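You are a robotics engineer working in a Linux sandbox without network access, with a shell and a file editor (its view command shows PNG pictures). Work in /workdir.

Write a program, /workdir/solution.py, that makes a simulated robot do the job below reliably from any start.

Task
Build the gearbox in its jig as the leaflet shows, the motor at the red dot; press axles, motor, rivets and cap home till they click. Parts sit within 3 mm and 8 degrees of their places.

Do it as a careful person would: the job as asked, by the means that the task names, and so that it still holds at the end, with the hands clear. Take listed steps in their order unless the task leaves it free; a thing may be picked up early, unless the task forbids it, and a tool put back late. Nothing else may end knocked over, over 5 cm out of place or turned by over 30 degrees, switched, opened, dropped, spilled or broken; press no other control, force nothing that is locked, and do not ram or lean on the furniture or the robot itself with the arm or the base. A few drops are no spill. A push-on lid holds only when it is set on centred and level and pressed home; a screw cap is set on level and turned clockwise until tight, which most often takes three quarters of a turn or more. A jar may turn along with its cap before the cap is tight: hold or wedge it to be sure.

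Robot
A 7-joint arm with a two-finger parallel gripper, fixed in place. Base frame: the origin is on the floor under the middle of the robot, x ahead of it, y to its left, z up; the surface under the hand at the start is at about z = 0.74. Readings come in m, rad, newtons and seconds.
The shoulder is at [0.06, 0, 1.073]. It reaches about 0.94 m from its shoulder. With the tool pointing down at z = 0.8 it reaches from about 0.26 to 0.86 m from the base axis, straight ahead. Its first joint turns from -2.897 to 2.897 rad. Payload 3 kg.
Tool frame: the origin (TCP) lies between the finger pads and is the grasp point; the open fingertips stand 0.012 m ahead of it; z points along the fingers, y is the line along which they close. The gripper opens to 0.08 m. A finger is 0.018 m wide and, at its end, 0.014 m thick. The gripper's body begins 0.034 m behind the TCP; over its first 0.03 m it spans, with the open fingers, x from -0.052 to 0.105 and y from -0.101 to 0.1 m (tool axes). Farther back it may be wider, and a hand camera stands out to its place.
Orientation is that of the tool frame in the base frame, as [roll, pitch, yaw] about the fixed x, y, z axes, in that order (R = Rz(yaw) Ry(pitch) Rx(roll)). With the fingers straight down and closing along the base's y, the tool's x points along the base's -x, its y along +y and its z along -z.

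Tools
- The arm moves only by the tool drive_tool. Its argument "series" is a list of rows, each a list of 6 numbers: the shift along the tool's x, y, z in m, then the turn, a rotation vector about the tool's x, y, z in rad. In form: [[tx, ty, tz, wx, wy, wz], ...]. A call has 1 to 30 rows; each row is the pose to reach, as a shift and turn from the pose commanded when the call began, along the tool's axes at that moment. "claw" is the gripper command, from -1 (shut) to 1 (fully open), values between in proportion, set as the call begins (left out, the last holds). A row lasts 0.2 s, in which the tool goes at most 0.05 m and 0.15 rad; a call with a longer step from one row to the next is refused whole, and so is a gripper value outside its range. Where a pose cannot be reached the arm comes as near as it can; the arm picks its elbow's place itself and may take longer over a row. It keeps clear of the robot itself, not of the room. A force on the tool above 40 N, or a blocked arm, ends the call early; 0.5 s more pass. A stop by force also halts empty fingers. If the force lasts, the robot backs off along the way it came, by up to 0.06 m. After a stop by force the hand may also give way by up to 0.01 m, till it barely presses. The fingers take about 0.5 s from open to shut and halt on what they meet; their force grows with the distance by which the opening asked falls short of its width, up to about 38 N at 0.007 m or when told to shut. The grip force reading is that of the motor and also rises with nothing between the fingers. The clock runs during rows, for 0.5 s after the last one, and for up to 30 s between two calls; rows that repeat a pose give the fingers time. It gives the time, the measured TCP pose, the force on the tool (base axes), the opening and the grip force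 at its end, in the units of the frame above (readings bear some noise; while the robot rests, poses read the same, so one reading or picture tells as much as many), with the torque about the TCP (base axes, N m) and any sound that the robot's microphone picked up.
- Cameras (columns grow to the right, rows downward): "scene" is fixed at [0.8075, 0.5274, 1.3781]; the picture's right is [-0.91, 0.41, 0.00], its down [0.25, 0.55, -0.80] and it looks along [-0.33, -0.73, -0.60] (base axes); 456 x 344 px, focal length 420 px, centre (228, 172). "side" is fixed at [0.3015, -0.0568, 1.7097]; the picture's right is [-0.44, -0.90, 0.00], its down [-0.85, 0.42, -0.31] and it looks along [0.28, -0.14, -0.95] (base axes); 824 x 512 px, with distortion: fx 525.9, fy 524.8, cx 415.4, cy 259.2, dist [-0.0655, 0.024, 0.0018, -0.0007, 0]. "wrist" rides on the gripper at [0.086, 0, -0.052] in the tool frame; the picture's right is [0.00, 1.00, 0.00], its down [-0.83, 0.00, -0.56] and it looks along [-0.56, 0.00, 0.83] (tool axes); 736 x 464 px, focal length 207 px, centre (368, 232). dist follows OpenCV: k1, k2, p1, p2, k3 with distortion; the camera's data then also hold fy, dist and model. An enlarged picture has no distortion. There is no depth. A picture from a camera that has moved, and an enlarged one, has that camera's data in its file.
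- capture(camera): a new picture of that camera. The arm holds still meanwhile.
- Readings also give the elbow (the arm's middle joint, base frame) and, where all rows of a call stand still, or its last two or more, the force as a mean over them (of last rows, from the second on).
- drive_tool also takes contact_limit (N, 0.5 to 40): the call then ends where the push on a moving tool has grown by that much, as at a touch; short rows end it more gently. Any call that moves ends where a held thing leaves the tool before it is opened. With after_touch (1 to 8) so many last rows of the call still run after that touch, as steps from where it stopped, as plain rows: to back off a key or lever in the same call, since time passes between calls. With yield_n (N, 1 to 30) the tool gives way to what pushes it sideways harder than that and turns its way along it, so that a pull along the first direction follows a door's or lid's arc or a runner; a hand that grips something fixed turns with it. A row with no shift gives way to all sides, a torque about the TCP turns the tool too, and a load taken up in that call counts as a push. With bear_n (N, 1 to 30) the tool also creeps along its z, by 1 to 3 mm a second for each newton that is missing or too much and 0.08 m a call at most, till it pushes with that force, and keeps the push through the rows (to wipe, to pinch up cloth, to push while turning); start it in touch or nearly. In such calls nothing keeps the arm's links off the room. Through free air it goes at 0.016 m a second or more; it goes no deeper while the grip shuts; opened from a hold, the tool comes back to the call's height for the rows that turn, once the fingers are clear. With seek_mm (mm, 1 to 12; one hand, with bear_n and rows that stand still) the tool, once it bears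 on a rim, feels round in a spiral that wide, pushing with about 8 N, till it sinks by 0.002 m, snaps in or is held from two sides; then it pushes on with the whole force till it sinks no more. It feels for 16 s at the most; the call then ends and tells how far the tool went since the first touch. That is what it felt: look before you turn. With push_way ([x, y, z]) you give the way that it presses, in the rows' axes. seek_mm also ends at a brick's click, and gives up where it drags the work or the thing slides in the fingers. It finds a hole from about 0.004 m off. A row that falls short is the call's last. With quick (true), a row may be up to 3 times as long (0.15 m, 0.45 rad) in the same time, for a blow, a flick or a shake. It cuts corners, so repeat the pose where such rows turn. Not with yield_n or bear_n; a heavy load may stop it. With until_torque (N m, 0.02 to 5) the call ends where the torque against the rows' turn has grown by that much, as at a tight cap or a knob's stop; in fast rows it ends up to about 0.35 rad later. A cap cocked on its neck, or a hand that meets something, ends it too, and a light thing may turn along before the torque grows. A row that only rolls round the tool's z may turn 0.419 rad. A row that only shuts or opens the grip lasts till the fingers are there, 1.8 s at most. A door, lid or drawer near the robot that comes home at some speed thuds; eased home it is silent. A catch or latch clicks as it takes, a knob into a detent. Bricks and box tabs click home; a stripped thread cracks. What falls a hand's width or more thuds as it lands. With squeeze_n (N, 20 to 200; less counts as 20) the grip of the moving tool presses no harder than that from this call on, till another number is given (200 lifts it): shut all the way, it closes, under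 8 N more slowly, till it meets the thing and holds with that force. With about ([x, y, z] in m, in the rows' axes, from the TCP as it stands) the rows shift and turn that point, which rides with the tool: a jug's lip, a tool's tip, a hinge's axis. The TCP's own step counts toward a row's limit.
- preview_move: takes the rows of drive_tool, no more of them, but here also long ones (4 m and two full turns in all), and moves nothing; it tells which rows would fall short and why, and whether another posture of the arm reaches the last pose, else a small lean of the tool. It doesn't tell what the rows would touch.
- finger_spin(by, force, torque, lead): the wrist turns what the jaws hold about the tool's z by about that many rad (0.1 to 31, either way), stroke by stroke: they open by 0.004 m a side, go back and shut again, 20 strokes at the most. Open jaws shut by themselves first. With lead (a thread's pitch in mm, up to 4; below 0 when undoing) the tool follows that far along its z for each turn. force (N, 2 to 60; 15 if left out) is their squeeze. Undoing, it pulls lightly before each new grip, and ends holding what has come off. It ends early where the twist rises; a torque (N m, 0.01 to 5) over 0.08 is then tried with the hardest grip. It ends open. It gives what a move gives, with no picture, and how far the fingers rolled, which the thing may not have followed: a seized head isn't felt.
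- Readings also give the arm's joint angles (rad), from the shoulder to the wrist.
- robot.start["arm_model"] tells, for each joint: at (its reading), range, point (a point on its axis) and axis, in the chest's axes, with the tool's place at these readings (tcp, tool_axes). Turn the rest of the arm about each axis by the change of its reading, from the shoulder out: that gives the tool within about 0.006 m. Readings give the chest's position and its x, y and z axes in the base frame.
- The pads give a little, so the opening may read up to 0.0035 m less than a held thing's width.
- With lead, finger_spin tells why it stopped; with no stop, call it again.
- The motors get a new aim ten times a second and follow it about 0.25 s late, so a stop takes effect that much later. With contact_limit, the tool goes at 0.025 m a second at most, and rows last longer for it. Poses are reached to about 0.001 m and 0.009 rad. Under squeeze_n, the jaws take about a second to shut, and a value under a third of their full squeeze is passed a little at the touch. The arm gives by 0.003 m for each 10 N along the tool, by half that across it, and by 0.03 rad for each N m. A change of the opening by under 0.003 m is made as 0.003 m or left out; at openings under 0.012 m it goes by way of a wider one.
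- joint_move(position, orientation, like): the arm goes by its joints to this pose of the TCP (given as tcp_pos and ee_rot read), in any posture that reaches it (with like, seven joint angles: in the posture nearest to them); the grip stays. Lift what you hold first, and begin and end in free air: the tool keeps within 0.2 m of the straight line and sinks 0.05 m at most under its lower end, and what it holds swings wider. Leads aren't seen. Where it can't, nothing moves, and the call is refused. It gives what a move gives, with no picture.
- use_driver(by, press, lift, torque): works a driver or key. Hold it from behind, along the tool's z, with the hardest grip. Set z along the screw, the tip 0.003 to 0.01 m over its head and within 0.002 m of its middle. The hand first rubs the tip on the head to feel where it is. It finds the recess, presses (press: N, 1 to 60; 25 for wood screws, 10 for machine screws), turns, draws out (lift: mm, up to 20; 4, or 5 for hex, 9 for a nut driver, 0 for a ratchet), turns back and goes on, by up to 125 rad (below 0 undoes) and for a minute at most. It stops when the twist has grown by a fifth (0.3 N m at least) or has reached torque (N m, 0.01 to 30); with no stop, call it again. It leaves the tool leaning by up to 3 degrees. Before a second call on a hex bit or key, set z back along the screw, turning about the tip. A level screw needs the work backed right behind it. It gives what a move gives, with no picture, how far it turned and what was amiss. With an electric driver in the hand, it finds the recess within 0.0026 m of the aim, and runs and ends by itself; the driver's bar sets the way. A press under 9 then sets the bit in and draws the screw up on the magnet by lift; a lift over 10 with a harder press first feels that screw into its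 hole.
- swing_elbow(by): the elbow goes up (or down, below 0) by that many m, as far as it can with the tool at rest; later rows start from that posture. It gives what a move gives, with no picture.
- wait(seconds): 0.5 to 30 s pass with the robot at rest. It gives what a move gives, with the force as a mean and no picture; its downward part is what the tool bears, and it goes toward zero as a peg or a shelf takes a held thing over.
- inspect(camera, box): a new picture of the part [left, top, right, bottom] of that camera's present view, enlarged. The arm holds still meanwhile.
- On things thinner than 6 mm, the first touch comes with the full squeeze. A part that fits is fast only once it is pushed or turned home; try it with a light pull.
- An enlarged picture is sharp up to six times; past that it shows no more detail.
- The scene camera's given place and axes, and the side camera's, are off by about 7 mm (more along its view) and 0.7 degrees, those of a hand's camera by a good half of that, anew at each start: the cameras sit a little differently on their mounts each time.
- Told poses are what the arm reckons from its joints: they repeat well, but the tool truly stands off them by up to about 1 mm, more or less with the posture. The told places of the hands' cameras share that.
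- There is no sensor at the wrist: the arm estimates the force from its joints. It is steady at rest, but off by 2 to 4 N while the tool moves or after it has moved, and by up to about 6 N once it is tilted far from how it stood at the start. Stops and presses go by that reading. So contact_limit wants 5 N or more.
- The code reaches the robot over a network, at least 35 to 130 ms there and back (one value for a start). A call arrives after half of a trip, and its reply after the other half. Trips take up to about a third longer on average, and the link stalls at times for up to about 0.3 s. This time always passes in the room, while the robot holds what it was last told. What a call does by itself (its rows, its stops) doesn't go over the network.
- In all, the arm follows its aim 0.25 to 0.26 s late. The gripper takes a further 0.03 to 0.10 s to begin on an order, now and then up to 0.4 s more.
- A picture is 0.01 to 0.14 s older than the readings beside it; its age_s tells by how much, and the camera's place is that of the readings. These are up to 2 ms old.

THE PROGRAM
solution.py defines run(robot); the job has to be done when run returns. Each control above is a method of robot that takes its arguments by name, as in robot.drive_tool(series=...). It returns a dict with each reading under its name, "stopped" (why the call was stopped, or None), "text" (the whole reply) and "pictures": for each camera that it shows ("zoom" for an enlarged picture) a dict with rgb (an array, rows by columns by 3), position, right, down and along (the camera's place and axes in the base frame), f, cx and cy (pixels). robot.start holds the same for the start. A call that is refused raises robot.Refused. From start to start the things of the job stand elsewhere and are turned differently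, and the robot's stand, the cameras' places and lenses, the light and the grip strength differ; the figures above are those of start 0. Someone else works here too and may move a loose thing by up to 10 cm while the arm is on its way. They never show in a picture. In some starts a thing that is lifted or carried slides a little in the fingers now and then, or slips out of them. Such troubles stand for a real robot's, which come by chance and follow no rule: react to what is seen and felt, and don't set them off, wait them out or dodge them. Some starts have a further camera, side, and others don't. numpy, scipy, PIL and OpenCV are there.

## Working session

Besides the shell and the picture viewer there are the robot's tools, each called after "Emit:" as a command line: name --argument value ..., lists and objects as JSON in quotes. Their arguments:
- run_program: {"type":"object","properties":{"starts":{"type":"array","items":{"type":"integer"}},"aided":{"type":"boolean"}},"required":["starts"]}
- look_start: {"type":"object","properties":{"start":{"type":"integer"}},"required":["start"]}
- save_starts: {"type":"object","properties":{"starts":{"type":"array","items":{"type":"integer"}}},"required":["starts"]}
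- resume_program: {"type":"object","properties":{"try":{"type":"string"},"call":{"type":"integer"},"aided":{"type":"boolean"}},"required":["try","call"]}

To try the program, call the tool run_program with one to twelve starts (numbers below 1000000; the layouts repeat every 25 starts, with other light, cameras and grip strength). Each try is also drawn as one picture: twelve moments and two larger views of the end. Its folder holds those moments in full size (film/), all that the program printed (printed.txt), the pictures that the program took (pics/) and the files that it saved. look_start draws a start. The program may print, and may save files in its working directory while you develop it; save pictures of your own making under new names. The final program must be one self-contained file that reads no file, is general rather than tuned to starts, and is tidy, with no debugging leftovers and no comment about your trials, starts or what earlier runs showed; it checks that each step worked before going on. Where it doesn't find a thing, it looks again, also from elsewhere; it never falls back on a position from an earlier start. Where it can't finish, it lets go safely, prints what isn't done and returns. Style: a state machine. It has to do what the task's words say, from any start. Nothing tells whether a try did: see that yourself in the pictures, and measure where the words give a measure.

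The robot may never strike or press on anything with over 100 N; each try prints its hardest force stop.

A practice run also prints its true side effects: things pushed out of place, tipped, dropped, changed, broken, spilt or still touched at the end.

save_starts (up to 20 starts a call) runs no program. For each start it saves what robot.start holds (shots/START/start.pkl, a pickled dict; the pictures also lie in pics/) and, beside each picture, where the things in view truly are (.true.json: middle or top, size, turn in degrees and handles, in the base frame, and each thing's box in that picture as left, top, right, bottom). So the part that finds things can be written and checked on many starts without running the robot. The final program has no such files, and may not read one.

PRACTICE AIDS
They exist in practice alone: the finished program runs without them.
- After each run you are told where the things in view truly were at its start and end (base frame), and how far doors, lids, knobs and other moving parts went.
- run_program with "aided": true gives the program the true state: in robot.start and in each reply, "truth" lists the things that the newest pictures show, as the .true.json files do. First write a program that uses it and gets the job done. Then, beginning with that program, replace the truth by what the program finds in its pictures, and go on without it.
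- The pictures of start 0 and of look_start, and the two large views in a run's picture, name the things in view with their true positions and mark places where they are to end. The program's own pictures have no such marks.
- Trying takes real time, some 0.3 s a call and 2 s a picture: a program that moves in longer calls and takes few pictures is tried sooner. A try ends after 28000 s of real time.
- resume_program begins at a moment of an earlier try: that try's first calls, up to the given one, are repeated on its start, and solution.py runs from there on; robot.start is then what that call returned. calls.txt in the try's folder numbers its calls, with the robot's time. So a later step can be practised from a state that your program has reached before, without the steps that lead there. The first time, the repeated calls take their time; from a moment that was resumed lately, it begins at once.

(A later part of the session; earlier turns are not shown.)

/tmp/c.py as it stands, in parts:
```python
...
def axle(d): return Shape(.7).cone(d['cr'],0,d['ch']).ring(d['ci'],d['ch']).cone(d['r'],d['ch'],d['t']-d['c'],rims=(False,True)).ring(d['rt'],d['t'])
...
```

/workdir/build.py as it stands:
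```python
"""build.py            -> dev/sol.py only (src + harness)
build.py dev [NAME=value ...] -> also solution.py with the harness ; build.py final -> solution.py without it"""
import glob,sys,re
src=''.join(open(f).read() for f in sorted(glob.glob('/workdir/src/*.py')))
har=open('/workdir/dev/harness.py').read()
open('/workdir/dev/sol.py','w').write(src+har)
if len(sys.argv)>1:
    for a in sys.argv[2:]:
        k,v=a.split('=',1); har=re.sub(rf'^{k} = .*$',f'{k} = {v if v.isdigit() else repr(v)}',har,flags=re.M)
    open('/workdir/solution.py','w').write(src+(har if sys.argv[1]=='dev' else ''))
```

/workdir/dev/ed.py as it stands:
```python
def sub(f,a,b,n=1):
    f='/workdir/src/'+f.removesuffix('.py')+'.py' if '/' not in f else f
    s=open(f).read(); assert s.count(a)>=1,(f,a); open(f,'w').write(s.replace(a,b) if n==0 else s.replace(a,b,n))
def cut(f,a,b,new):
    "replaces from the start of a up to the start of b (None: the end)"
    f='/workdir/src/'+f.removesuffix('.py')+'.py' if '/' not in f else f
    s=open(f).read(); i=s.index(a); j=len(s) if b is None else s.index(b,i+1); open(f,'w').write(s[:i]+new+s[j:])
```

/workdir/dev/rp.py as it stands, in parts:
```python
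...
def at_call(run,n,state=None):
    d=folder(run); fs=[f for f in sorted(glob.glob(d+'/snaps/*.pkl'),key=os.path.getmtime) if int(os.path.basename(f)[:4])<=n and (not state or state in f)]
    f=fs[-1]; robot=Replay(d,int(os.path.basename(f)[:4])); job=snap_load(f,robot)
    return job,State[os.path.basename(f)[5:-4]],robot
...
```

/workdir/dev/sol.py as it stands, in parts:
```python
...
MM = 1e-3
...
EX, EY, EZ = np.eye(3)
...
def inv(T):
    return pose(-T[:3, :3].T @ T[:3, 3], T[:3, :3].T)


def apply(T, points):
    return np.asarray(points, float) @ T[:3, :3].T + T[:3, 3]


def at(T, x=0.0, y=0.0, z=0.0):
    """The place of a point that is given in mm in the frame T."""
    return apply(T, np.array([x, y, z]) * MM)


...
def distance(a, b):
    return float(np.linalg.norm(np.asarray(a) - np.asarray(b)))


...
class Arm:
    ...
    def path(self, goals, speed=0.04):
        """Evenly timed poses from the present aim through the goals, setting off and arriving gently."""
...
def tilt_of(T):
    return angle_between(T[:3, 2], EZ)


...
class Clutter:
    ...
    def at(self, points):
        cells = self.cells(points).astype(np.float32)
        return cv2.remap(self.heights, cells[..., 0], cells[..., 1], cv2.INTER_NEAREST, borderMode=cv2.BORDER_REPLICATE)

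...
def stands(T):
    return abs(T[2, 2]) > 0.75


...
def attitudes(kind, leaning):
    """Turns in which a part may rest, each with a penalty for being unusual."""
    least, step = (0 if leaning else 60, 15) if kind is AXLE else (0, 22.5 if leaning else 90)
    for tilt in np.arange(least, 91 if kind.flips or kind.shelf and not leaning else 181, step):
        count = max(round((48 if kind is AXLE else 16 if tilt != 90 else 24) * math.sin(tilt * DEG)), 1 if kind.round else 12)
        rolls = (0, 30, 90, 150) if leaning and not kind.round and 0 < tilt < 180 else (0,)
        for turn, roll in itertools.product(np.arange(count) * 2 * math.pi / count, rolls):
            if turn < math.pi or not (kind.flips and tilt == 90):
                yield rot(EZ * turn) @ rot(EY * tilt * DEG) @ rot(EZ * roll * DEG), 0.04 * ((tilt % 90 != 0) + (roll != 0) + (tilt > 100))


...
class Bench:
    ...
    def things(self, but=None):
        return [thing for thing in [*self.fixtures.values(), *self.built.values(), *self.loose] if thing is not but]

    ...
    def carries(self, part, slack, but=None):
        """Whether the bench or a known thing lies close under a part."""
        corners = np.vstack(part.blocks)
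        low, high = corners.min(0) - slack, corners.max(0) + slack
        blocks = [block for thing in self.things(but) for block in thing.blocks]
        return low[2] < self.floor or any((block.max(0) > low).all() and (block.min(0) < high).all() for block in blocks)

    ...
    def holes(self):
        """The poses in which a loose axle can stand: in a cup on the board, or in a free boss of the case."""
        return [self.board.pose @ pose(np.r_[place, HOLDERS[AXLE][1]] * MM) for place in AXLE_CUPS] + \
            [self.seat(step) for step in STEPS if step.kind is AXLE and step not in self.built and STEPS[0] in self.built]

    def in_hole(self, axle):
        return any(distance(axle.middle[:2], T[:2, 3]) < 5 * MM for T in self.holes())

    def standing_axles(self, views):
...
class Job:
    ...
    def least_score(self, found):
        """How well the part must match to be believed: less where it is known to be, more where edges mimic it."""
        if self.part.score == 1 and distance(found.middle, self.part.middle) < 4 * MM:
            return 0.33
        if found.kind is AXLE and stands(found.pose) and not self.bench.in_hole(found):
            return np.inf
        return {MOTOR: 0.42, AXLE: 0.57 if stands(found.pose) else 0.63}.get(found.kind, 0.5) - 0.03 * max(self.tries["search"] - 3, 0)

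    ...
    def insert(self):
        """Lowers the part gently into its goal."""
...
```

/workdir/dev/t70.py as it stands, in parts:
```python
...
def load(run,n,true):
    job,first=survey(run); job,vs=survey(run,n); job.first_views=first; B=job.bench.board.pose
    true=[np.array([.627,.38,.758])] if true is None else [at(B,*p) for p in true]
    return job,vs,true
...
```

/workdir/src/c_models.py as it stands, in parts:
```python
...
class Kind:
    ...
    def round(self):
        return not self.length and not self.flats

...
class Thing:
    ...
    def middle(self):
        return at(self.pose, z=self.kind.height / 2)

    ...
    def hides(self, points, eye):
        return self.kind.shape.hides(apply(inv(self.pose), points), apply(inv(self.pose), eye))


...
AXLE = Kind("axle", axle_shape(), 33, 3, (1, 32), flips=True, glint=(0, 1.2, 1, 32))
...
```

```bash
cd /workdir; cat src/b_shape.py; cat dev/t109.py; cat dev/t117.py; cat dev/rp.py
```

```text
# ---------------------------------------------------------------- solids

def circle(count):
    angles = np.arange(count) * 2 * math.pi / count
    return np.column_stack([np.cos(angles), np.sin(angles), 0 * angles])


class Shape:
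    """A rigid body made of upright cones and prisms. Sizes are given in mm and kept in m."""

    def __init__(self, spacing=1.5, *colours):
        self.spacing = spacing * MM
        self.brush = colours
        self.colours = []
        self.cones = []
        self.prisms = []
        self.outlines = []
        self.blocks = []
        self.points = np.zeros((0, 3))
        self.tangents = np.zeros((0, 3))

    def paint(self, *colours):
        """Sets the colours in which the next blocks may show."""
        self.brush = colours
        return self

    def _block(self, corners):
        self.blocks.append(np.array(corners) * MM)
        self.colours.append(self.brush)

    def _add(self, points, tangents):
        self.points = np.vstack([self.points, points])
        self.tangents = np.vstack([self.tangents, tangents])
        return self

    def ring(self, r, z, x=0.0, y=0.0):
        radial = circle(max(12, int(2 * math.pi * r * MM / self.spacing)))
        return self._add((radial * r + (x, y, z)) * MM, np.cross(EZ, radial))

    def line(self, a, b):
        a, b = np.array(a) * MM, np.array(b) * MM
        n = max(1, int(distance(a, b) / self.spacing))
        t = (np.arange(n)[:, None] + 0.5) / n
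        return self._add(a + t * (b - a), np.tile(unit(b - a), (n, 1)))

    def cone(self, r, z0, z1, x=0.0, y=0.0, r1=None, rims=(True, True), outline=True):
        r1 = r if r1 is None else r1
        self.cones.append(np.array([x, y, r, r1, z0, z1]) * MM)
        if outline:
            self.outlines.append((*self.cones[-1], 1.0))
        self._block(np.vstack([circle(20) * r + (x, y, z0), circle(20) * r1 + (x, y, z1)]))
        for drawn, radius, z in zip(rims, (r, r1), (z0, z1)):
            if drawn:
                self.ring(radius, z, x, y)
        return self

    def prism(self, corners, z0, z1, rims=(True, True), uprights=None):
        """Corners run counter-clockwise; uprights lists those whose upright edge shows."""
        corners = np.array(corners, float)
        following = np.roll(corners, -1, axis=0)
        normals = unit(np.column_stack([following[:, 1] - corners[:, 1], corners[:, 0] - following[:, 0]]))
        normals = np.vstack([np.column_stack([normals, 0 * normals[:, 0]]), -EZ, EZ])
        offsets = np.r_[(normals[:-2, :2] * corners).sum(1), -z0, z1] * MM
        self.prisms.append((normals, offsets))
        self._block([(*corner, z) for z in (z0, z1) for corner in corners])
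        for i, (a, b) in enumerate(zip(corners, following)):
            for drawn, z in zip(rims, (z0, z1)):
                if drawn:
                    self.line((*a, z), (*b, z))
            if uprights is None or i in uprights:
                self.line((*a, z0), (*a, z1))
        return self

    def box(self, xs, ys, zs, **options):
        (x0, x1), (y0, y1) = sorted(xs), sorted(ys)
        return self.prism([(x0, y0), (x1, y0), (x1, y1), (x0, y1)], *zs, **options)

    def barrel(self, r, half, z0, z1, rims=(True, True)):
        """A cylinder with two flats, at x = half and x = -half."""
        angles = np.linspace(-1, 1, 9) * math.asin(half / r)
        side = np.column_stack([-np.sin(angles), np.cos(angles)]) * r
        self.outlines.append((0.0, 0.0, r * MM, r * MM, z0 * MM, z1 * MM, half / r))
        return self.prism(np.vstack([side, -side]), z0, z1, rims, uprights=(0, 8, 9, 17))

    def teeth(self, count, far, near, phase=0.0, feet=True):
        """A gear of module 1: its solid core, the edges of its teeth on the near face and their tips on the far one."""
        r = count / 2
        flank = [(r - 1.25, 0.8 + count / 180), (r, 0.78), (r + 1, 0.35)]
        tooth = [(x, -y, 0) for x, y in flank] + [(x, y, 0) for x, y in flank[::-1]]
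        corners = [rot(EZ * 2 * math.pi * (i + phase) / count) @ corner for i in range(count) for corner in tooth]
        for i, (a, b) in enumerate(zip(corners, corners[1:] + corners[:1])):
            for z in (far, near) if i % 6 == 2 and feet else (near,):
                self.line(a + z * EZ, b + z * EZ)
        return self.cone(r - 1.25, *sorted((far, near)), rims=(False, False), outline=False)

    def include(self, other, shift=(0, 0, 0), rims=True):
        """Adds another body, shifted by some mm."""
        x, y, z = shift = np.array(shift) * MM
        self.cones += [cone + (x, y, 0, 0, z, z) for cone in other.cones]
        self.outlines += [np.add(outline, (x, y, 0, 0, z, z, 0)) for outline in other.outlines]
        self.prisms += [(normals, offsets + normals @ shift) for normals, offsets in other.prisms]
        return self._add(other.points + shift, other.tangents) if rims else self

    @cached_property
    def corners(self):
        return np.vstack(self.blocks)

    def edges(self, eye):
        """Points and tangents of all edges, with the cones' outlines as seen from eye."""
        points, tangents = [self.points], [self.tangents]
        for x, y, r0, r1, z0, z1, widest in self.outlines:
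            away = math.hypot(eye[0] - x, eye[1] - y)
            cosine = (r0 + (r1 - r0) * (eye[2] - z0) / (z1 - z0)) / max(away, 1e-9)
            if abs(cosine) > 0.97:
                continue
            n = max(1, int((z1 - z0) / self.spacing))
            t = (np.arange(n)[:, None] + 0.5) / n
            for side in (-1, 1):
                radial = direction(math.atan2(eye[1] - y, eye[0] - x) + side * math.acos(cosine))
                a, b = radial * r0 + (x, y, z0), radial * r1 + (x, y, z1)
                if abs(radial[0]) <= widest:
                    points.append(a + t * (b - a))
                    tangents.append(np.tile(unit(b - a), (n, 1)))
        return np.vstack(points), np.vstack(tangents)

    def hides(self, points, eye, grow=-0.15 * MM):
        """Which of the points this body hides from eye."""
        ray = eye - points
        hidden = np.zeros(len(points), bool)
        rise = np.where(np.abs(ray[:, 2]) < 1e-9, 1e-9, ray[:, 2])
        for x, y, r0, r1, z0, z1 in self.cones:
            ta, tb = (z0 - grow - points[:, 2]) / rise, (z1 + grow - points[:, 2]) / rise
            lo, hi = np.maximum(np.minimum(ta, tb), 0), np.minimum(np.maximum(ta, tb), 1)
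            start = points[:, :2] - (x, y)
            nearest = -(start * ray[:, :2]).sum(1) / ((ray[:, :2] ** 2).sum(1) + 1e-12)
            t = np.clip(nearest, lo, np.maximum(lo, hi))
            radius = r0 + (r1 - r0) * np.clip((points[:, 2] + t * rise - z0) / (z1 - z0), 0, 1)
            hidden |= (lo < hi) & (np.linalg.norm(start + t[:, None] * ray[:, :2], axis=1) < radius + grow)
        for normals, offsets in self.prisms:
            speed = ray @ normals.T
            speed[np.abs(speed) < 1e-12] = 1e-12
            t = (offsets + grow - points @ normals.T) / speed
            lo = np.where(speed < 0, t, 0).max(1).clip(0)
            hidden |= lo < np.where(speed > 0, t, 1).min(1).clip(None, 1)
        return hidden


"redoes axle LOCATEs, saves T and thumbnails"
from dims import *
import multiprocessing as mp
L=[o for o in pickle.load(open('/tmp/axl.pkl','rb')) if int(o[0][:3])>=32]
def one(o):
    run,n,st,sc0,b=o
    try:
        job,_,robot=at_call(run,n,st); ks=pics_after(robot,robot.n,2)
        vs=[view_at(job,robot,k) for k in ks]
    except Exception as e: return None
    p=job.part; bench=job.bench
    if bench.built and bench.on_jig(p):
        err,_=bench.register(vs,bench.jig)
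        for v in vs: v.pose=err@v.pose
    sol._quiet[0]+=1
    sc,T=ib(p.kind,p.middle,vs,bench.things(p),bench.floor,p.pose)
    ims=[]
    for v in vs:
        c=v.project(at(T,z=16.5)); r=int(v.f*1.6*p.kind.radius/distance(v.eye,p.middle))
        im=cv2.resize(cv2.getRectSubPix(v.rgb,(2*r,2*r),tuple(map(float,c))),(200,200))
        for z in (-2,35):
            q=(v.project(at(T,z=z))-c+r)*100/r; cv2.circle(im,tuple(np.int32(q)),2,(255,0,255),-1)
        ims.append(im)
    return (run,n,st,sc,T,np.hstack(ims))
if __name__=='__main__':
    with mp.Pool(2) as P: R=[r for r in P.map(one,L,1) if r]
    pickle.dump(R,open('/tmp/axr.pkl','wb')); print(len(R))
import pickle,numpy as np
A=pickle.load(open('/tmp/axr0.pkl','rb')); B=pickle.load(open('/tmp/axr.pkl','rb'))
REAL=[0,1,2,3,6,12,17,18,19,20,24,25,27,28,47,48,49,50,51,52,53,54,55,56,57,75,76,77,78,79,80,88,101,137,138]
MIS=[5,7,8,9,10,11,14,26]
f=lambda i:f'{i}:{B[i][3]:.2f}({np.degrees(np.arccos(abs(B[i][4][2,2]))):.0f},{1e3*np.linalg.norm((A[i][4]-B[i][4])[:3]@[0,0,.0165,1]):.1f})'
print(*map(f,REAL)); print(*map(f,MIS)); print(*[f(i) for i in range(len(A)) if i not in REAL+MIS and B[i][3]>0.40 and abs(B[i][4][2,2])<0.75])
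"offline replay: job,state,robot = at_call('015_start0', n) loads the last snapshot at or before call n"
from mt import *
import sol,glob,os,time,truth
from sol import _LOG,snap_load,traced
class Replay:
    class Refused(Exception): pass
    def __init__(s,d,n):
        s.d,s.n,s.t=d,n,0; s.log=pickle.load(open(d+'/log.pkl','rb'))
        ks=[k for k in sorted(s.log) if s.log[k][0]=='inspect']; fs=sorted(glob.glob(d+'/pics/*_zoom.png'),key=lambda f:int(os.path.basename(f).split('_')[0])); s.files=dict(zip(ks[::-1],fs[::-1])) if len(fs)>len(ks) else dict(zip(ks,fs))
        if os.path.exists(d+'/start.pkl'): s.start=pickle.load(open(d+'/start.pkl','rb'))
    def reply(s,n):
        name,kw,r=s.log[n]; r=dict(r)
        if r.get('pictures'): r['pictures']={c:{**p,'rgb':cv2.imread(s.files[n])[:,:,::-1].copy()} for c,p in r['pictures'].items()}
        return name,r
    def __getattr__(s,name):
        def call(**kw):
            while True:
                s.n+=1; nm,r=s.reply(s.n)
                if nm==name: s.t=r.get('time',s.t); return r
                if name=='drive_tool':
                    s.n-=1; return s.reply(max(k for k in s.log if k<=s.n and s.log[k][0]==name))[1]
        return call
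def folder(run): return sorted(glob.glob(f'/workdir/runs/*{run}'))[-1]
def at_call(run,n,state=None):
    d=folder(run); fs=[f for f in sorted(glob.glob(d+'/snaps/*.pkl'),key=os.path.getmtime) if int(os.path.basename(f)[:4])<=n and (not state or state in f)]
    f=fs[-1]; robot=Replay(d,int(os.path.basename(f)[:4])); job=snap_load(f,robot)
    return job,State[os.path.basename(f)[5:-4]],robot
def view_at(job,robot,n):
    "the picture of call n with the job's calibration"
    job.arm.reading=robot.reply(max(k for k in robot.log if k<=n and robot.log[k][0]=='drive_tool'))[1]
    v=job.eyes.adopt(View(robot.reply(n)[1]['pictures']['zoom']))
    return job.bench.clutter.mark(v) if job.bench else v
def pics_after(robot,n,count): return [k for k in sorted(robot.log) if k>n and robot.log[k][0]=='inspect'][:count]
def show_log():
    print('\n'.join(_LOG)); _LOG.clear()
```

```bash
cd /workdir; cat > dev/t126.py <<'E'
"standing axle results of the offline set: in a hole? inside a solid?"
from dims import *
B=pickle.load(open('/tmp/axr.pkl','rb'))
for i,(run,n,st,sc,T,im) in enumerate(B):
    if abs(T[2,2])>0.75 and sc>0.45:
        job,_,robot=at_call(run,n,st); b=job.bench; th=Thing(AXLE,T)
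        if b.in_hole(th): continue
        pts=apply(T,np.outer(np.linspace(4,29,11)*MM,EZ))
        ins=[(t.kind.name,int(t.kind.shape.hides(q:=apply(inv(t.pose),pts),q+1e-6,0.7*MM).sum()) if 0 else sum(bool(t.kind.shape.hides(p[None],p+1e-6,0.7*MM)[0]) for p in apply(inv(t.pose),pts))) for t in b.things(job.part)]
        print(i,run,n,st,round(sc,2),'tilt',round(np.degrees(tilt_of(T))),np.round(apply(inv(b.field),th.middle)/MM),[x for x in ins if x[1]],'carries',b.carries(th,4*MM,job.part),'clut',b.clutter.at(th.middle[None,None]))
E
cd dev; python t126.py 2>&1 | tail -40; grep -n "class Thing" -A32 ../src/c_models.py
```

```text
13 032_start19 341 LOCATE 0.46 tilt 41 [-265.  -88.   16.] [('jig', 2), ('case', 3)] carries True clut [[0.]]
23 032_start19 417 LOCATE 0.52 tilt 31 [-417. -191.   18.] [] carries True clut [[0.]]
31 034_start1 219 LOCATE 0.52 tilt 31 [-197. -125.   16.] [('jig', 4)] carries True clut [[0.]]
32 034_start1 224 LOCATE 0.47 tilt 37 [20. 66. 30.] [] carries True clut [[0.]]
58 037_start209 207 LOCATE 0.7 tilt 34 [-341.  -81.   24.] [('jig', 1), ('case', 6)] carries True clut [[0.]]
67 037_start209 287 LOCATE 0.64 tilt 0 [64. 32. 14.] [('board', 2), ('output gear', 10)] carries True clut [[0.]]
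68 037_start209 294 LOCATE 0.64 tilt 0 [65. 33.  7.] [('board', 3), ('output gear', 6)] carries True clut [[0.]]
69 037_start209 302 LOCATE 0.68 tilt 0 [63. 33. 17.] [('board', 1), ('output gear', 11)] carries True clut [[0.]]
71 037_start209 343 LOCATE 0.68 tilt 0 [-342. -254.   12.] [('output gear', 10)] carries True clut [[0.]]
72 037_start209 349 LOCATE 0.56 tilt 6 [-336. -253.   13.] [('output gear', 11)] carries True clut [[0.]]
73 037_start209 359 LOCATE 0.72 tilt 10 [-334. -252.   17.] [('output gear', 2)] carries True clut [[0.]]
74 037_start209 366 LOCATE 0.66 tilt 10 [-335. -253.   15.] [('output gear', 8)] carries True clut [[0.]]
81 050_start500 170 LOCATE 0.52 tilt 16 [-320.   62.   26.] [('grease pot', 11)] carries True clut [[0.]]
83 050_start500 229 LOCATE 0.62 tilt 16 [-465. -250.    1.] [('red sleeve', 5)] carries True clut [[0.]]
85 050_start500 258 LOCATE 0.74 tilt 2 [-341.  -99.   15.] [('jig', 3), ('case', 9)] carries True clut [[0.]]
86 050_start500 262 LOCATE 0.5 tilt 11 [-347. -110.   20.] [('jig', 2)] carries True clut [[0.]]
89 050_start500 274 LOCATE 0.73 tilt 40 [-312.   67.   29.] [('grease pot', 11)] carries True clut [[0.]]
99 050_start500 379 VERIFY 0.67 tilt 8 [-279.  -94.   32.] [('case', 5)] carries True clut [[0.]]
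100 050_start500 383 LOCATE 0.69 tilt 8 [-279.  -94.   32.] [('case', 5)] carries True clut [[0.]]
106 050_start504 238 LOCATE 0.52 tilt 15 [-300.   48.   27.] [('grease pot', 11)] carries True clut [[0.]]
107 050_start504 254 LOCATE 0.5 tilt 27 [-299.   61.   28.] [('grease pot', 11)] carries True clut [[0.]]
109 050_start504 304 VERIFY 0.46 tilt 15 [-376. -274.   20.] [('case', 11)] carries True clut [[0.]]
111 050_start504 312 VERIFY 0.49 tilt 31 [-369. -269.   16.] [('case', 4)] carries True clut [[0.]]
112 050_start504 319 VERIFY 0.7 tilt 0 [-274. -199.   18.] [('case', 11)] carries True clut [[0.]]
114 050_start504 368 LOCATE 0.74 tilt 25 [-340.  -79.   16.] [('jig', 2), ('case', 9)] carries True clut [[0.]]
115 050_start504 372 LOCATE 0.73 tilt 19 [-339.  -83.   20.] [('jig', 1), ('case', 11)] carries True clut [[0.]]
118 050_start504 418 VERIFY 0.55 tilt 31 [-335.  -76.   24.] [('case', 11)] carries True clut [[0.]]
125 050_start504 491 LOCATE 0.47 tilt 28 [-347. -104.   33.] [] carries True clut [[0.]]
126 050_start504 496 LOCATE 0.46 tilt 36 [-320.  -78.    5.] [('jig', 5), ('case', 4)] carries True clut [[0.]]
136 050_start504 608 VERIFY 0.57 tilt 0 [105.  22.  17.] [('board', 1), ('output gear', 11)] carries True clut [[0.]]
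132:class Thing:
133-    kind: Kind
134-    pose: np.ndarray
135-    score: float = 1.0      # how sure it is that it is there
136-
137-    @property
138-    def middle(self):
139-        return at(self.pose, z=self.kind.height / 2)
140-
141-    @property
142-    def solid(self):
143-        return self.kind.shape, self.pose
144-
145-    @property
146-    def blocks(self):
147-        return [apply(self.pose, block) for block in self.kind.shape.blocks]
148-
149-    def hides(self, points, eye):
150-        return self.kind.shape.hides(apply(inv(self.pose), points), apply(inv(self.pose), eye))
151-
152-
153-def sleeve(colour, height):
154-    shape = Shape(0.5, colour).cone(5, 0, height).ring(2.7, 0).ring(2.7, height)
155-    return Kind(colour + " sleeve", shape, height, 9.6, (0, height), flips=True)
156-
157-
158-BOARD, JIG, REST = Kind("board", board_shape()), Kind("jig", jig_shape()), Kind("plate rest", rest_shape())
159-POT = Kind("grease pot", Shape(1.5, "pale", "dark").cone(21, 0, 32, rims=BOTTOM_ONLY).paint("yellow").cone(22, 32, 42), 42)
160-CASE = Kind("case", case_shape(), 34, 54, (1, 14), length=110)
161-POST = Kind("post", Shape().cone(5.5, 25, 34), 34, 11, (25, 34), shelf=25)
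162-PLATE = Kind("plate", plate_shape(), 3, 54, (0, 3), length=136)
163-AXLE = Kind("axle", axle_shape(), 33, 3, (1, 32), flips=True, glint=(0, 1.2, 1, 32))
164-GUARD = Kind("room round an axle", Shape().cone(3, 0, 34.5))
```

```bash
cd /workdir; python - <<'E'
import sys; sys.path.insert(0,'/workdir/dev')
from ed import *
sub('c_models','''        return self.kind.shape.hides(apply(inv(self.pose), points), apply(inv(self.pose), eye))
''','''        return self.kind.shape.hides(apply(inv(self.pose), points), apply(inv(self.pose), eye))

    def encloses(self, points):
        points = apply(inv(self.pose), points)
        return self.kind.shape.hides(points, points + 1e-6, grow=0.7 * MM)
''')
sub('i_bench','''    def in_hole(self, axle):
        return any(distance(axle.middle[:2], T[:2, 3]) < 5 * MM for T in self.holes())
''','''    def could_stand(self, axle, but):
        """Whether an axle stands in a hole or in the open; else it is the upright edge of another thing."""
        axis = apply(axle.pose, np.outer(np.linspace(4, 29, 11) * MM, EZ))
        in_hole = any(distance(axle.middle[:2], T[:2, 3]) < 5 * MM for T in self.holes())
        return in_hole or not any(thing.encloses(axis).any() for thing in self.things(but))
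''')
sub('j_job',"stands(found.pose) and not self.bench.in_hole(found):","stands(found.pose) and not self.bench.could_stand(found, self.part):")
sub('h_find','''    least, step = (0 if leaning else 60, 15) if kind is AXLE else (0, 22.5 if leaning else 90)
    for tilt in np.arange(least, 91 if kind.flips or kind.shelf and not leaning else 181, step):
''','''    step = 15 if kind is AXLE else 22.5 if leaning else 90
    tilts = np.arange(0, 91 if kind.flips or kind.shelf and not leaning else 181, step)
    for tilt in tilts if leaning else tilts[(tilts == 0) | (tilts >= 60)]:
''')
E
grep -n "in_hole" -r src dev/harness.py; python build.py; python dev/an.py 052_start620 120 200 | cut -c1-300
```

```text
src/i_bench.py:108:        in_hole = any(distance(axle.middle[:2], T[:2, 3]) < 5 * MM for T in self.holes())
src/i_bench.py:109:        return in_hole or not any(thing.encloses(axis).any() for thing in self.things(but))
== 052_start620 
123 axle: L123(.69 t0) seat0.0,0/0 CARRY134>SEARCH INJECT134 SEARCH139 L157(.42 t60)>CHOOSE L161(.70 t90)>CHOOSE L165(.40 t60)>CHOOSE L169(.37 t90)>SEARCH SEARCH173 L191(.48 t90)>CHOOSE L195(.56 t90)>CHOOSE L199(.16 t60)>CHOOSE
```

```bash
cd /workdir; ls runs/052_start620/snaps | sed -n 25,50p | tr '\n' ' '; ls runs/052_start605/snaps | sed -n 30,70p | tr '\n' ' '; cat build.py; cat dev/harness.py
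```

```text
0070_PRESS.pkl 0073_RELEASE.pkl 0075_CHECK.pkl 0077_CHOOSE.pkl 0077_LOCATE.pkl 0081_PICK.pkl 0081_PLAN.pkl 0088_CARRY.pkl 0089_ALIGN.pkl 0092_INSERT.pkl 0093_PRESS.pkl 0096_RELEASE.pkl 0098_CHECK.pkl 0100_CHOOSE.pkl 0100_LOCATE.pkl 0104_PICK.pkl 0104_PLAN.pkl 0111_CARRY.pkl 0112_ALIGN.pkl 0115_INSERT.pkl 0116_PRESS.pkl 0119_RELEASE.pkl 0121_CHECK.pkl 0123_CHOOSE.pkl 0123_LOCATE.pkl 0127_PICK.pkl 0101_INSERT.pkl 0102_RELEASE.pkl 0104_CHECK.pkl 0106_CHOOSE.pkl 0106_LOCATE.pkl 0110_PICK.pkl 0110_PLAN.pkl 0117_CARRY.pkl 0118_ALIGN.pkl 0121_INSERT.pkl 0122_PRESS.pkl 0125_RELEASE.pkl 0127_CHECK.pkl 0129_CHOOSE.pkl 0129_LOCATE.pkl 0133_PICK.pkl 0133_PLAN.pkl 0140_CARRY.pkl 0141_ALIGN.pkl 0144_INSERT.pkl 0145_PRESS.pkl 0149_RELEASE.pkl 0151_CHECK.pkl 0153_CHOOSE.pkl 0153_LOCATE.pkl 0157_PICK.pkl 0157_PLAN.pkl 0164_CARRY.pkl 0165_ALIGN.pkl 0168_INSERT.pkl 0172_PRESS.pkl 0175_RELEASE.pkl 0177_CHECK.pkl 0179_CHOOSE.pkl 0179_LOCATE.pkl 0183_PICK.pkl 0183_PLAN.pkl 0190_CARRY.pkl 0195_SEARCH.pkl 0213.views 0213_CHOOSE.pkl """build.py            -> dev/sol.py only (src + harness)
build.py dev [NAME=value ...] -> also solution.py with the harness ; build.py final -> solution.py without it"""
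import glob,sys,re
src=''.join(open(f).read() for f in sorted(glob.glob('/workdir/src/*.py')))
har=open('/workdir/dev/harness.py').read()
open('/workdir/dev/sol.py','w').write(src+har)
if len(sys.argv)>1:
    for a in sys.argv[2:]:
        k,v=a.split('=',1); har=re.sub(rf'^{k} = .*$',f'{k} = {v if v.isdigit() else repr(v)}',har,flags=re.M)
    open('/workdir/solution.py','w').write(src+(har if sys.argv[1]=='dev' else ''))


# ---- development harness (not part of the final program)
import pickle, time, os, sys, traceback, io
np.set_printoptions(precision=2, suppress=True, linewidth=170)
_G = globals()
def _named():
    d = {}
    for k, v in list(_G.items()):
        if isinstance(v, (Kind, Shape, Step)) or isinstance(v, type) and v.__module__ == __name__: d[k] = v
        if k in ('SLEEVES', 'STEPS'):
            for i, x in enumerate(v): d[f'{k}{i}'] = x
    return d
def snap_dump(job, path):
    import copy
    ids = {id(v): k for k, v in _named().items()}; ids[id(job.robot)] = 'robot'
    for views in (job.first_views, job.views):
        if views:
            if not hasattr(views[0], 'file'):
                views[0].file = os.path.basename(path)[:4] + '.views'; vs = [copy.copy(v) for v in views]
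                for v in vs: [v.__dict__.pop(k, 0) for k in ('light', 'labels')]; v.weight = np.float32(1); v.hand = []; v.rgb = cv2.imencode('.png', v.rgb)[1]
                pickle.dump([v.__dict__ for v in vs], open('snaps/' + views[0].file, 'wb')); views[0].file = os.path.abspath('snaps/' + views[0].file)
            ids[id(views)] = views[0].file
    class P(pickle.Pickler):
        def persistent_id(self, o): return ids.get(id(o))
    lens = job.eyes.lens; rgb = lens.rgb; lens.rgb = None; rd = job.arm.reading; job.arm.reading = {k: v for k, v in rd.items() if k != 'pictures'}
    with open(path, 'wb') as f: P(f).dump(job)
    lens.rgb = rgb; job.arm.reading = rd
def snap_load(path, robot):
    d = _named(); d['robot'] = robot
    class U(pickle.Unpickler):
        def persistent_load(self, k):
            if k not in d:
                d[k] = [View.__new__(View) for _ in range(9)]; f = os.path.dirname(path) + '/' + os.path.basename(k)
                f = f if os.path.exists(f) else max(__import__('glob').glob(os.path.dirname(path) + '/../../*' + os.path.dirname(path)[:-6].split('_')[-1] + '/snaps/' + os.path.basename(k)))
                for v, s in zip(d[k], pickle.load(open(f, 'rb'))): v.__dict__.update(s); v.rgb = cv2.imdecode(v.rgb, 1)
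                d[k][0].__dict__.pop('file', 0)
            return d[k]
    job = U(open(path, 'rb')).load()
    for o, k, v in ((job, 'first_views', []), (job, 'views', []), (job, 'mislaid', set()), (job, 'raked', None), (job, 'suspects', []), (job.arm, 'asked', 0.0), (job, 'askew', False), (job, 'pours', 0), (job, 'picks', 0), (job, 'emptying', False), (job.arm, 'blocked', False), (job.bench, 'spares', {}), (job.bench, 'failed', [])):
        if o and not hasattr(o, k): setattr(o, k, v)
    if job.bench and not hasattr(job.bench, 'field'): job.bench.field = job.bench.clutter.field = job.bench.board.pose
    if job.bench and isinstance(job.bench.fixtures, list):
        job.bench.fixtures = {t.kind: t for t in job.bench.fixtures}; job.bench.fixtures[POT] = Thing(POT, spot_pot(job.first_views, job.bench.field)[1])
    if isinstance(job.mislaid, set): job.mislaid = {k: job.arm.pose[:3, 3] for k in job.mislaid}
    return job
class Recorder:
    def __init__(s, robot, n=0): s._r, s.start, s.Refused, s.n, s.log, s.t = robot, robot.start, robot.Refused, n, {}, 0
    def __getattr__(s, name):
        def call(**kw):
            r = getattr(s._r, name)(**kw); s.n += 1; s.t = r.get('time', s.t)
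            keep = dict(r)
            if r.get('pictures'): keep['pictures'] = {c: {k: v for k, v in p.items() if k != 'rgb'} for c, p in r['pictures'].items()}
            s.log[s.n] = (name, kw, keep)
            if name == 'joint_move': LOG(f"    #{s.n} joint_move {r.get('stopped')} q={np.array(r['joint angles'])}")
            if name == 'drive_tool' and (r.get('stopped') or r.get('heard') or 'bear_n' in kw or r['force'][2] > 6):
                LOG(f"    #{s.n} {[f'{k}={v}' for k, v in kw.items() if k not in ('series', 'push_way')]} {str(r.get('stopped') or '')[:40][11:]} {r.get('heard') or ''} p={np.array(r['tcp_pos'])*1000} F={np.round(r['force'])} {r.get('the tool went since the first touch') or ''}")
            return r
        return call
_LOG = []
def LOG(*a): _LOG.append(' '.join(map(str, a)))
def describe(job):
    p = job.part
    if not p or not job.bench: return ''
    s = f"{p.kind.name} b={apply(inv(job.bench.board.pose), p.middle) / MM} t{tilt_of(p.pose) / DEG:.0f}"
    if p.kind is job.step.kind:
        o = job.offset_from_seat()
        if o[0] < 10: s += f" seat{np.array(o)}"
    return s
_fit_pose, _identify = fit_pose, identify
_quiet = [0]
def fit_pose(views, kind, T, *a, **k):
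    R, met = _fit_pose(views, kind, T, *a, **k)
    if not _quiet[0]: LOG(f"    fit {kind.name} met={met:.2f} d={(at(R, z=kind.height/2) - at(T, z=kind.height/2)) / MM} r={rotvec(R @ inv(T)) / DEG}")
    return R, met
def identify(kind, centre, *a, **k):
    _quiet[0] += 1; s, T = _identify(kind, centre, *a, **k); _quiet[0] -= 1
    if k.get('close', True): LOG(f"    identify {kind.name} score={s:.2f} d={(at(T, z=kind.height/2) - centre) / MM} tilt={tilt_of(T) / DEG:.0f}")
    return s, T
_fih = Job.find_in_hand
def find_in_hand(self, view):
    b = self.held; n = len(_LOG); met = _fih(self, view); mets = [l.split('met=')[1][:4] for l in _LOG[n:]]; mets = mets[:1] + mets[-3:]; del _LOG[n:]; z = self.part.kind.height / 2
    LOG(f"    hand {' '.join(mets)} d={(at(self.held, z=z) - at(b, z=z)) / MM} r={rotvec(self.held @ inv(b)) / DEG} met={met:.2f}"); return met
Job.find_in_hand = find_in_hand
_register = Bench.register
def register(self, views, fixture):
    C, met = _register(self, views, fixture); c = fixture.pose[:3, 3]
    LOG(f"    register met={met:.2f} d={(apply(C, c) - c) / MM} r={heading(C) / DEG:.2f}"); return C, met
Bench.register = register
def traced(job, state, robot, save=True):
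    if save: snap_dump(job, f'snaps/{robot.n:04d}_{state.name}.pkl')
    t = time.process_time(); n = robot.n; at_ = len(_LOG)
    nxt = job.enter(state)
    extra = ''
    if state is State.PLAN and job.move:
        m = job.move; put = m.spot @ inv(m.part) @ m.tool if m.goal else m.end; c = inv(m.tool) @ m.part
        extra = f" goal={m.goal.name if m.goal else 'shove'} cost={m.cost:.1f} w={m.width:.1f} rough={m.rough} tilt {angle_between(m.tool[:3, 2], -EZ) / DEG:.0f}->{angle_between(put[:3, 2], -EZ) / DEG:.0f} lift={(m.spot[2, 3] - m.goal.seat[2, 3]) / MM if m.goal else 0:.1f} mid={at(c, z=job.part.kind.height / 2) / MM}"
    if state is State.PICK: extra = f" gap={job.arm.gap / MM:.1f}"
    if state in (State.SURVEY, State.SEARCH) and job.bench:
        extra = ' ' + '; '.join(f"{p.kind.name}{np.round(apply(inv(job.bench.board.pose), p.middle) / MM).astype(int)}{f'{p.score:.2f}'[1:] if p.score < 1 else ''}" for p in job.bench.loose) + f" fix={job.eyes.fix[:3, 3] / MM}{rotvec(job.eyes.fix) / DEG}"
    _LOG.insert(at_, f"[{n}] {state.name}->{nxt.name} {describe(job)}{extra} q3={job.arm.reading['joint angles'][2]:.2f} cpu={time.process_time() - t:.1f} t={robot.t:.0f}")
    return nxt
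RESUME = None
INJECT = 0
_carry = Job.carry
def carry(self):
    "lets go at a random point of a carry, to practise the recovery"
    rng = self.__dict__.setdefault('rng', np.random.default_rng(int(abs(self.bench.jig.pose[0, 3]) * 1e7) % 99991))
    rate = INJECT / 100 * {RIVET: 0.25, AXLE: 0.6, GEAR: 0.8, PLATE: 2.0, CASE: 1.5, OUTPUT: 1.5}.get(self.part.kind, 1.0)
    if self.tries['injected'] or rng.random() >= rate: return _carry(self)
    self.tries['injected'] += 1; arm = self.arm; follow = arm.follow
    def cut_short(poses, **options):
        del arm.follow
        k = int(rng.integers(2, max(3, len(poses)))); asked = arm.asked
        follow(poses[:max(k - 2, 1)], **options); follow(poses[max(k - 2, 1):k + 1] or poses[-1:], gap=self.grip + 5 * MM)
        arm.follow([arm.aim] * 3); arm.grip(asked); LOG(f'    INJECT at {k}/{len(poses)}'); return 'injected'
    arm.follow = cut_short
    return _carry(self)
Job.carry = carry
STOP_AFTER = 99
def run(robot):
    os.makedirs('snaps', exist_ok=True); t0 = time.process_time(); counts = Counter()
    if RESUME:
        robot = Recorder(robot, int(os.path.basename(RESUME)[:4])); job = snap_load(RESUME, robot); state = State[os.path.basename(RESUME)[5:-4]]
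    else:
        pickle.dump(robot.start, open('start.pkl', 'wb')); robot = Recorder(robot); job = Job(robot); state = State.SURVEY
    try:
        while state is not State.DONE:
            counts[state.name] += 1
            state = traced(job, state, robot)
            open('trace.txt', 'w').write('\n'.join(_LOG) + '\n')
            if job.bench and len(job.bench.built) >= STOP_AFTER and state is State.CHOOSE: state = State.FINISH
    except Exception:
        LOG(traceback.format_exc()); print(traceback.format_exc()[-500:])
    open('trace.txt', 'w').write('\n'.join(_LOG) + '\n'); pickle.dump(robot.log, open('log.pkl', 'wb'))
    print('built', len(job.bench.built) if job.bench else 0, 'cpu', round(time.process_time() - t0), 'MB', __import__('resource').getrusage(0).ru_maxrss // 1024, {k: counts[k] for k in ('SEARCH', 'LOCATE', 'PICK', 'PRESS')})
```

```bash
cd /workdir; ls runs/052_start620/snaps | grep -E "^01[3-6]" | tr '\n' ' '; python build.py dev STOP_AFTER=6 RESUME=/workdir/runs/052_start620/snaps/0139_SEARCH.pkl
```

```text
0134_CARRY.pkl 0139_SEARCH.pkl 0157.views 0157_CHOOSE.pkl 0157_LOCATE.pkl 0161_CHOOSE.pkl 0161_LOCATE.pkl 0165_CHOOSE.pkl 0165_LOCATE.pkl 0169_CHOOSE.pkl 0169_LOCATE.pkl 
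```

Emit:
resume_program --try "052_start620" --call 139

```text
start 620: the program ran to its end; ended at 338 s after 62 calls; force stops 0; side effects: none; picture: runs/053_start620/film.png
truly, at the start (base frame, m): grey gear case middle [0.342, 0.427, 0.757], turned 2.0 degrees; white gear middle [0.172, 0.785, 0.758], turned 0.0 degrees; white gear middle [0.222, 0.785, 0.758], turned 0.0 degrees; white gear middle [0.272, 0.785, 0.758], turned 0.0 degrees; orange output gear middle [0.358, 0.778, 0.762], turned -158.0 degrees; long red sleeve middle [0.06, 0.695, 0.748], turned -84.0 degrees; middle yellow sleeve middle [0.409, 0.697, 0.752], turned 68.0 degrees; short blue sleeve middle [0.307, 0.619, 0.744], turned 84.0 degrees; blue top plate middle [0.366, 0.557, 0.75], turned -1.0 degrees; black feed roller middle [0.396, 0.732, 0.752], turned -80.0 degrees; small motor middle [0.113, 0.686, 0.748], turned 167.0 degrees; black push rivet middle [0.49, 0.665, 0.745], turned 33.0 degrees; black push rivet middle [0.096, 0.804, 0.745], turned -2.0 degrees; black push rivet middle [0.482, 0.609, 0.745], turned -69.0 degrees; green shaft cap middle [0.471, 0.507, 0.744], turned 149.0 degrees; grease pot middle [-0.032, 0.77, 0.761], turned 12.0 degrees
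truly, at the end (base frame, m): grey gear case middle [0.003, 0.62, 0.765], turned 0.0 degrees; white gear middle [-0.027, 0.62, 0.762], turned 59.0 degrees; white gear middle [0.222, 0.785, 0.758], turned 0.0 degrees; white gear middle [0.272, 0.785, 0.758], turned 0.0 degrees; orange output gear middle [0.358, 0.778, 0.762], turned -158.0 degrees; long red sleeve middle [0.06, 0.695, 0.748], turned -84.0 degrees; middle yellow sleeve middle [0.409, 0.697, 0.752], turned 68.0 degrees; short blue sleeve middle [0.307, 0.619, 0.744], turned 84.0 degrees; blue top plate middle [0.366, 0.557, 0.75], turned -1.0 degrees; black feed roller middle [0.396, 0.732, 0.752], turned -80.0 degrees; steel axle middle [-0.027, 0.62, 0.769], turned 30.0 degrees; steel axle middle [-0.003, 0.62, 0.769], turned 59.0 degrees; steel axle middle [0.021, 0.62, 0.769], turned 60.0 degrees; small motor middle [0.113, 0.686, 0.748], turned 167.0 degrees; black push rivet middle [0.49, 0.665, 0.745], turned 33.0 degrees; black push rivet middle [0.229, 0.738, 0.751], turned 79.0 degrees
Not built in: white gear, white gear, output gear, motor, red sleeve, yellow sleeve, blue sleeve, plate, rivet, rivet, rivet, rivet, roller, cap
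built 6 cpu 26 MB 310 {'SEARCH': 1, 'LOCATE': 2, 'PICK': 2, 'PRESS': 1}
```

```bash
cd /workdir; python dev/an.py 053 | cut -c1-300; python build.py dev STOP_AFTER=5 RESUME=/workdir/runs/052_start605/snaps/0217_PLAN.pkl
```

```text
== 053_start620 SEARCH139 
157 axle: L157(.71 t0) seat0.0,0/0 P14 * 
180 white gear: L180(.80 t0) seat0.9,4/4
```

Emit:
resume_program --try "052_start605" --call 217

```text
start 605: the program ran to its end; ended at 603 s after 122 calls; force stops 0; side effects: none; picture: runs/054_start605/film.png
truly, at the start (base frame, m): grey gear case middle [0.47, 0.316, 0.757], turned -161.0 degrees; white gear middle [0.616, 0.548, 0.758], turned -46.0 degrees; white gear middle [0.651, 0.513, 0.758], turned -46.0 degrees; white gear middle [0.686, 0.477, 0.758], turned -46.0 degrees; orange output gear middle [0.754, 0.435, 0.762], turned -21.0 degrees; long red sleeve middle [0.743, 0.301, 0.754], turned -149.0 degrees; middle yellow sleeve middle [0.677, 0.385, 0.752], turned 136.0 degrees; short blue sleeve middle [0.43, 0.512, 0.752], turned -142.0 degrees; blue top plate middle [0.615, 0.185, 0.75], turned -44.0 degrees; black feed roller middle [0.599, 0.44, 0.752], turned -48.0 degrees; small motor middle [0.582, 0.49, 0.754], turned -73.0 degrees; black push rivet middle [0.39, 0.244, 0.745], turned -47.0 degrees; black push rivet middle [0.457, 0.488, 0.753], turned -42.0 degrees; black push rivet middle [0.604, 0.307, 0.745], turned -162.0 degrees; black push rivet middle [0.327, 0.398, 0.745], turned 44.0 degrees; green shaft cap middle [0.677, 0.241, 0.744], turned 129.0 degrees
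truly, at the end (base frame, m): grey gear case middle [0.404, 0.542, 0.765], turned -45.0 degrees; white gear middle [0.616, 0.548, 0.758], turned -46.0 degrees; white gear middle [0.651, 0.512, 0.758], turned -46.0 degrees; white gear middle [0.686, 0.477, 0.758], turned -46.0 degrees; orange output gear middle [0.754, 0.435, 0.762], turned -21.0 degrees; long red sleeve middle [0.743, 0.301, 0.754], turned -149.0 degrees; middle yellow sleeve middle [0.677, 0.384, 0.752], turned 136.0 degrees; short blue sleeve middle [0.261, 0.481, 0.744], turned -103.0 degrees; blue top plate middle [0.615, 0.185, 0.75], turned -44.0 degrees; black feed roller middle [0.599, 0.44, 0.752], turned -48.0 degrees; steel axle middle [0.383, 0.564, 0.769], turned -42.0 degrees; steel axle middle [0.4, 0.547, 0.769], turned -13.0 degrees; steel axle middle [0.417, 0.53, 0.769], turned -2.0 degrees; steel axle middle [0.434, 0.513, 0.769], turned -41.0 degrees; small motor middle [0.582, 0.49, 0.754], turned -73.0 degrees; black push rivet middle [0.39, 0.244, 0.745], turned -47.0 degrees
Not built in: white gear, white gear, white gear, output gear, motor, red sleeve, yellow sleeve, blue sleeve, plate, rivet, rivet, rivet, rivet, roller, cap
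built 5 cpu 45 MB 313 {'SEARCH': 3, 'LOCATE': 3, 'PICK': 3, 'PRESS': 1}
```

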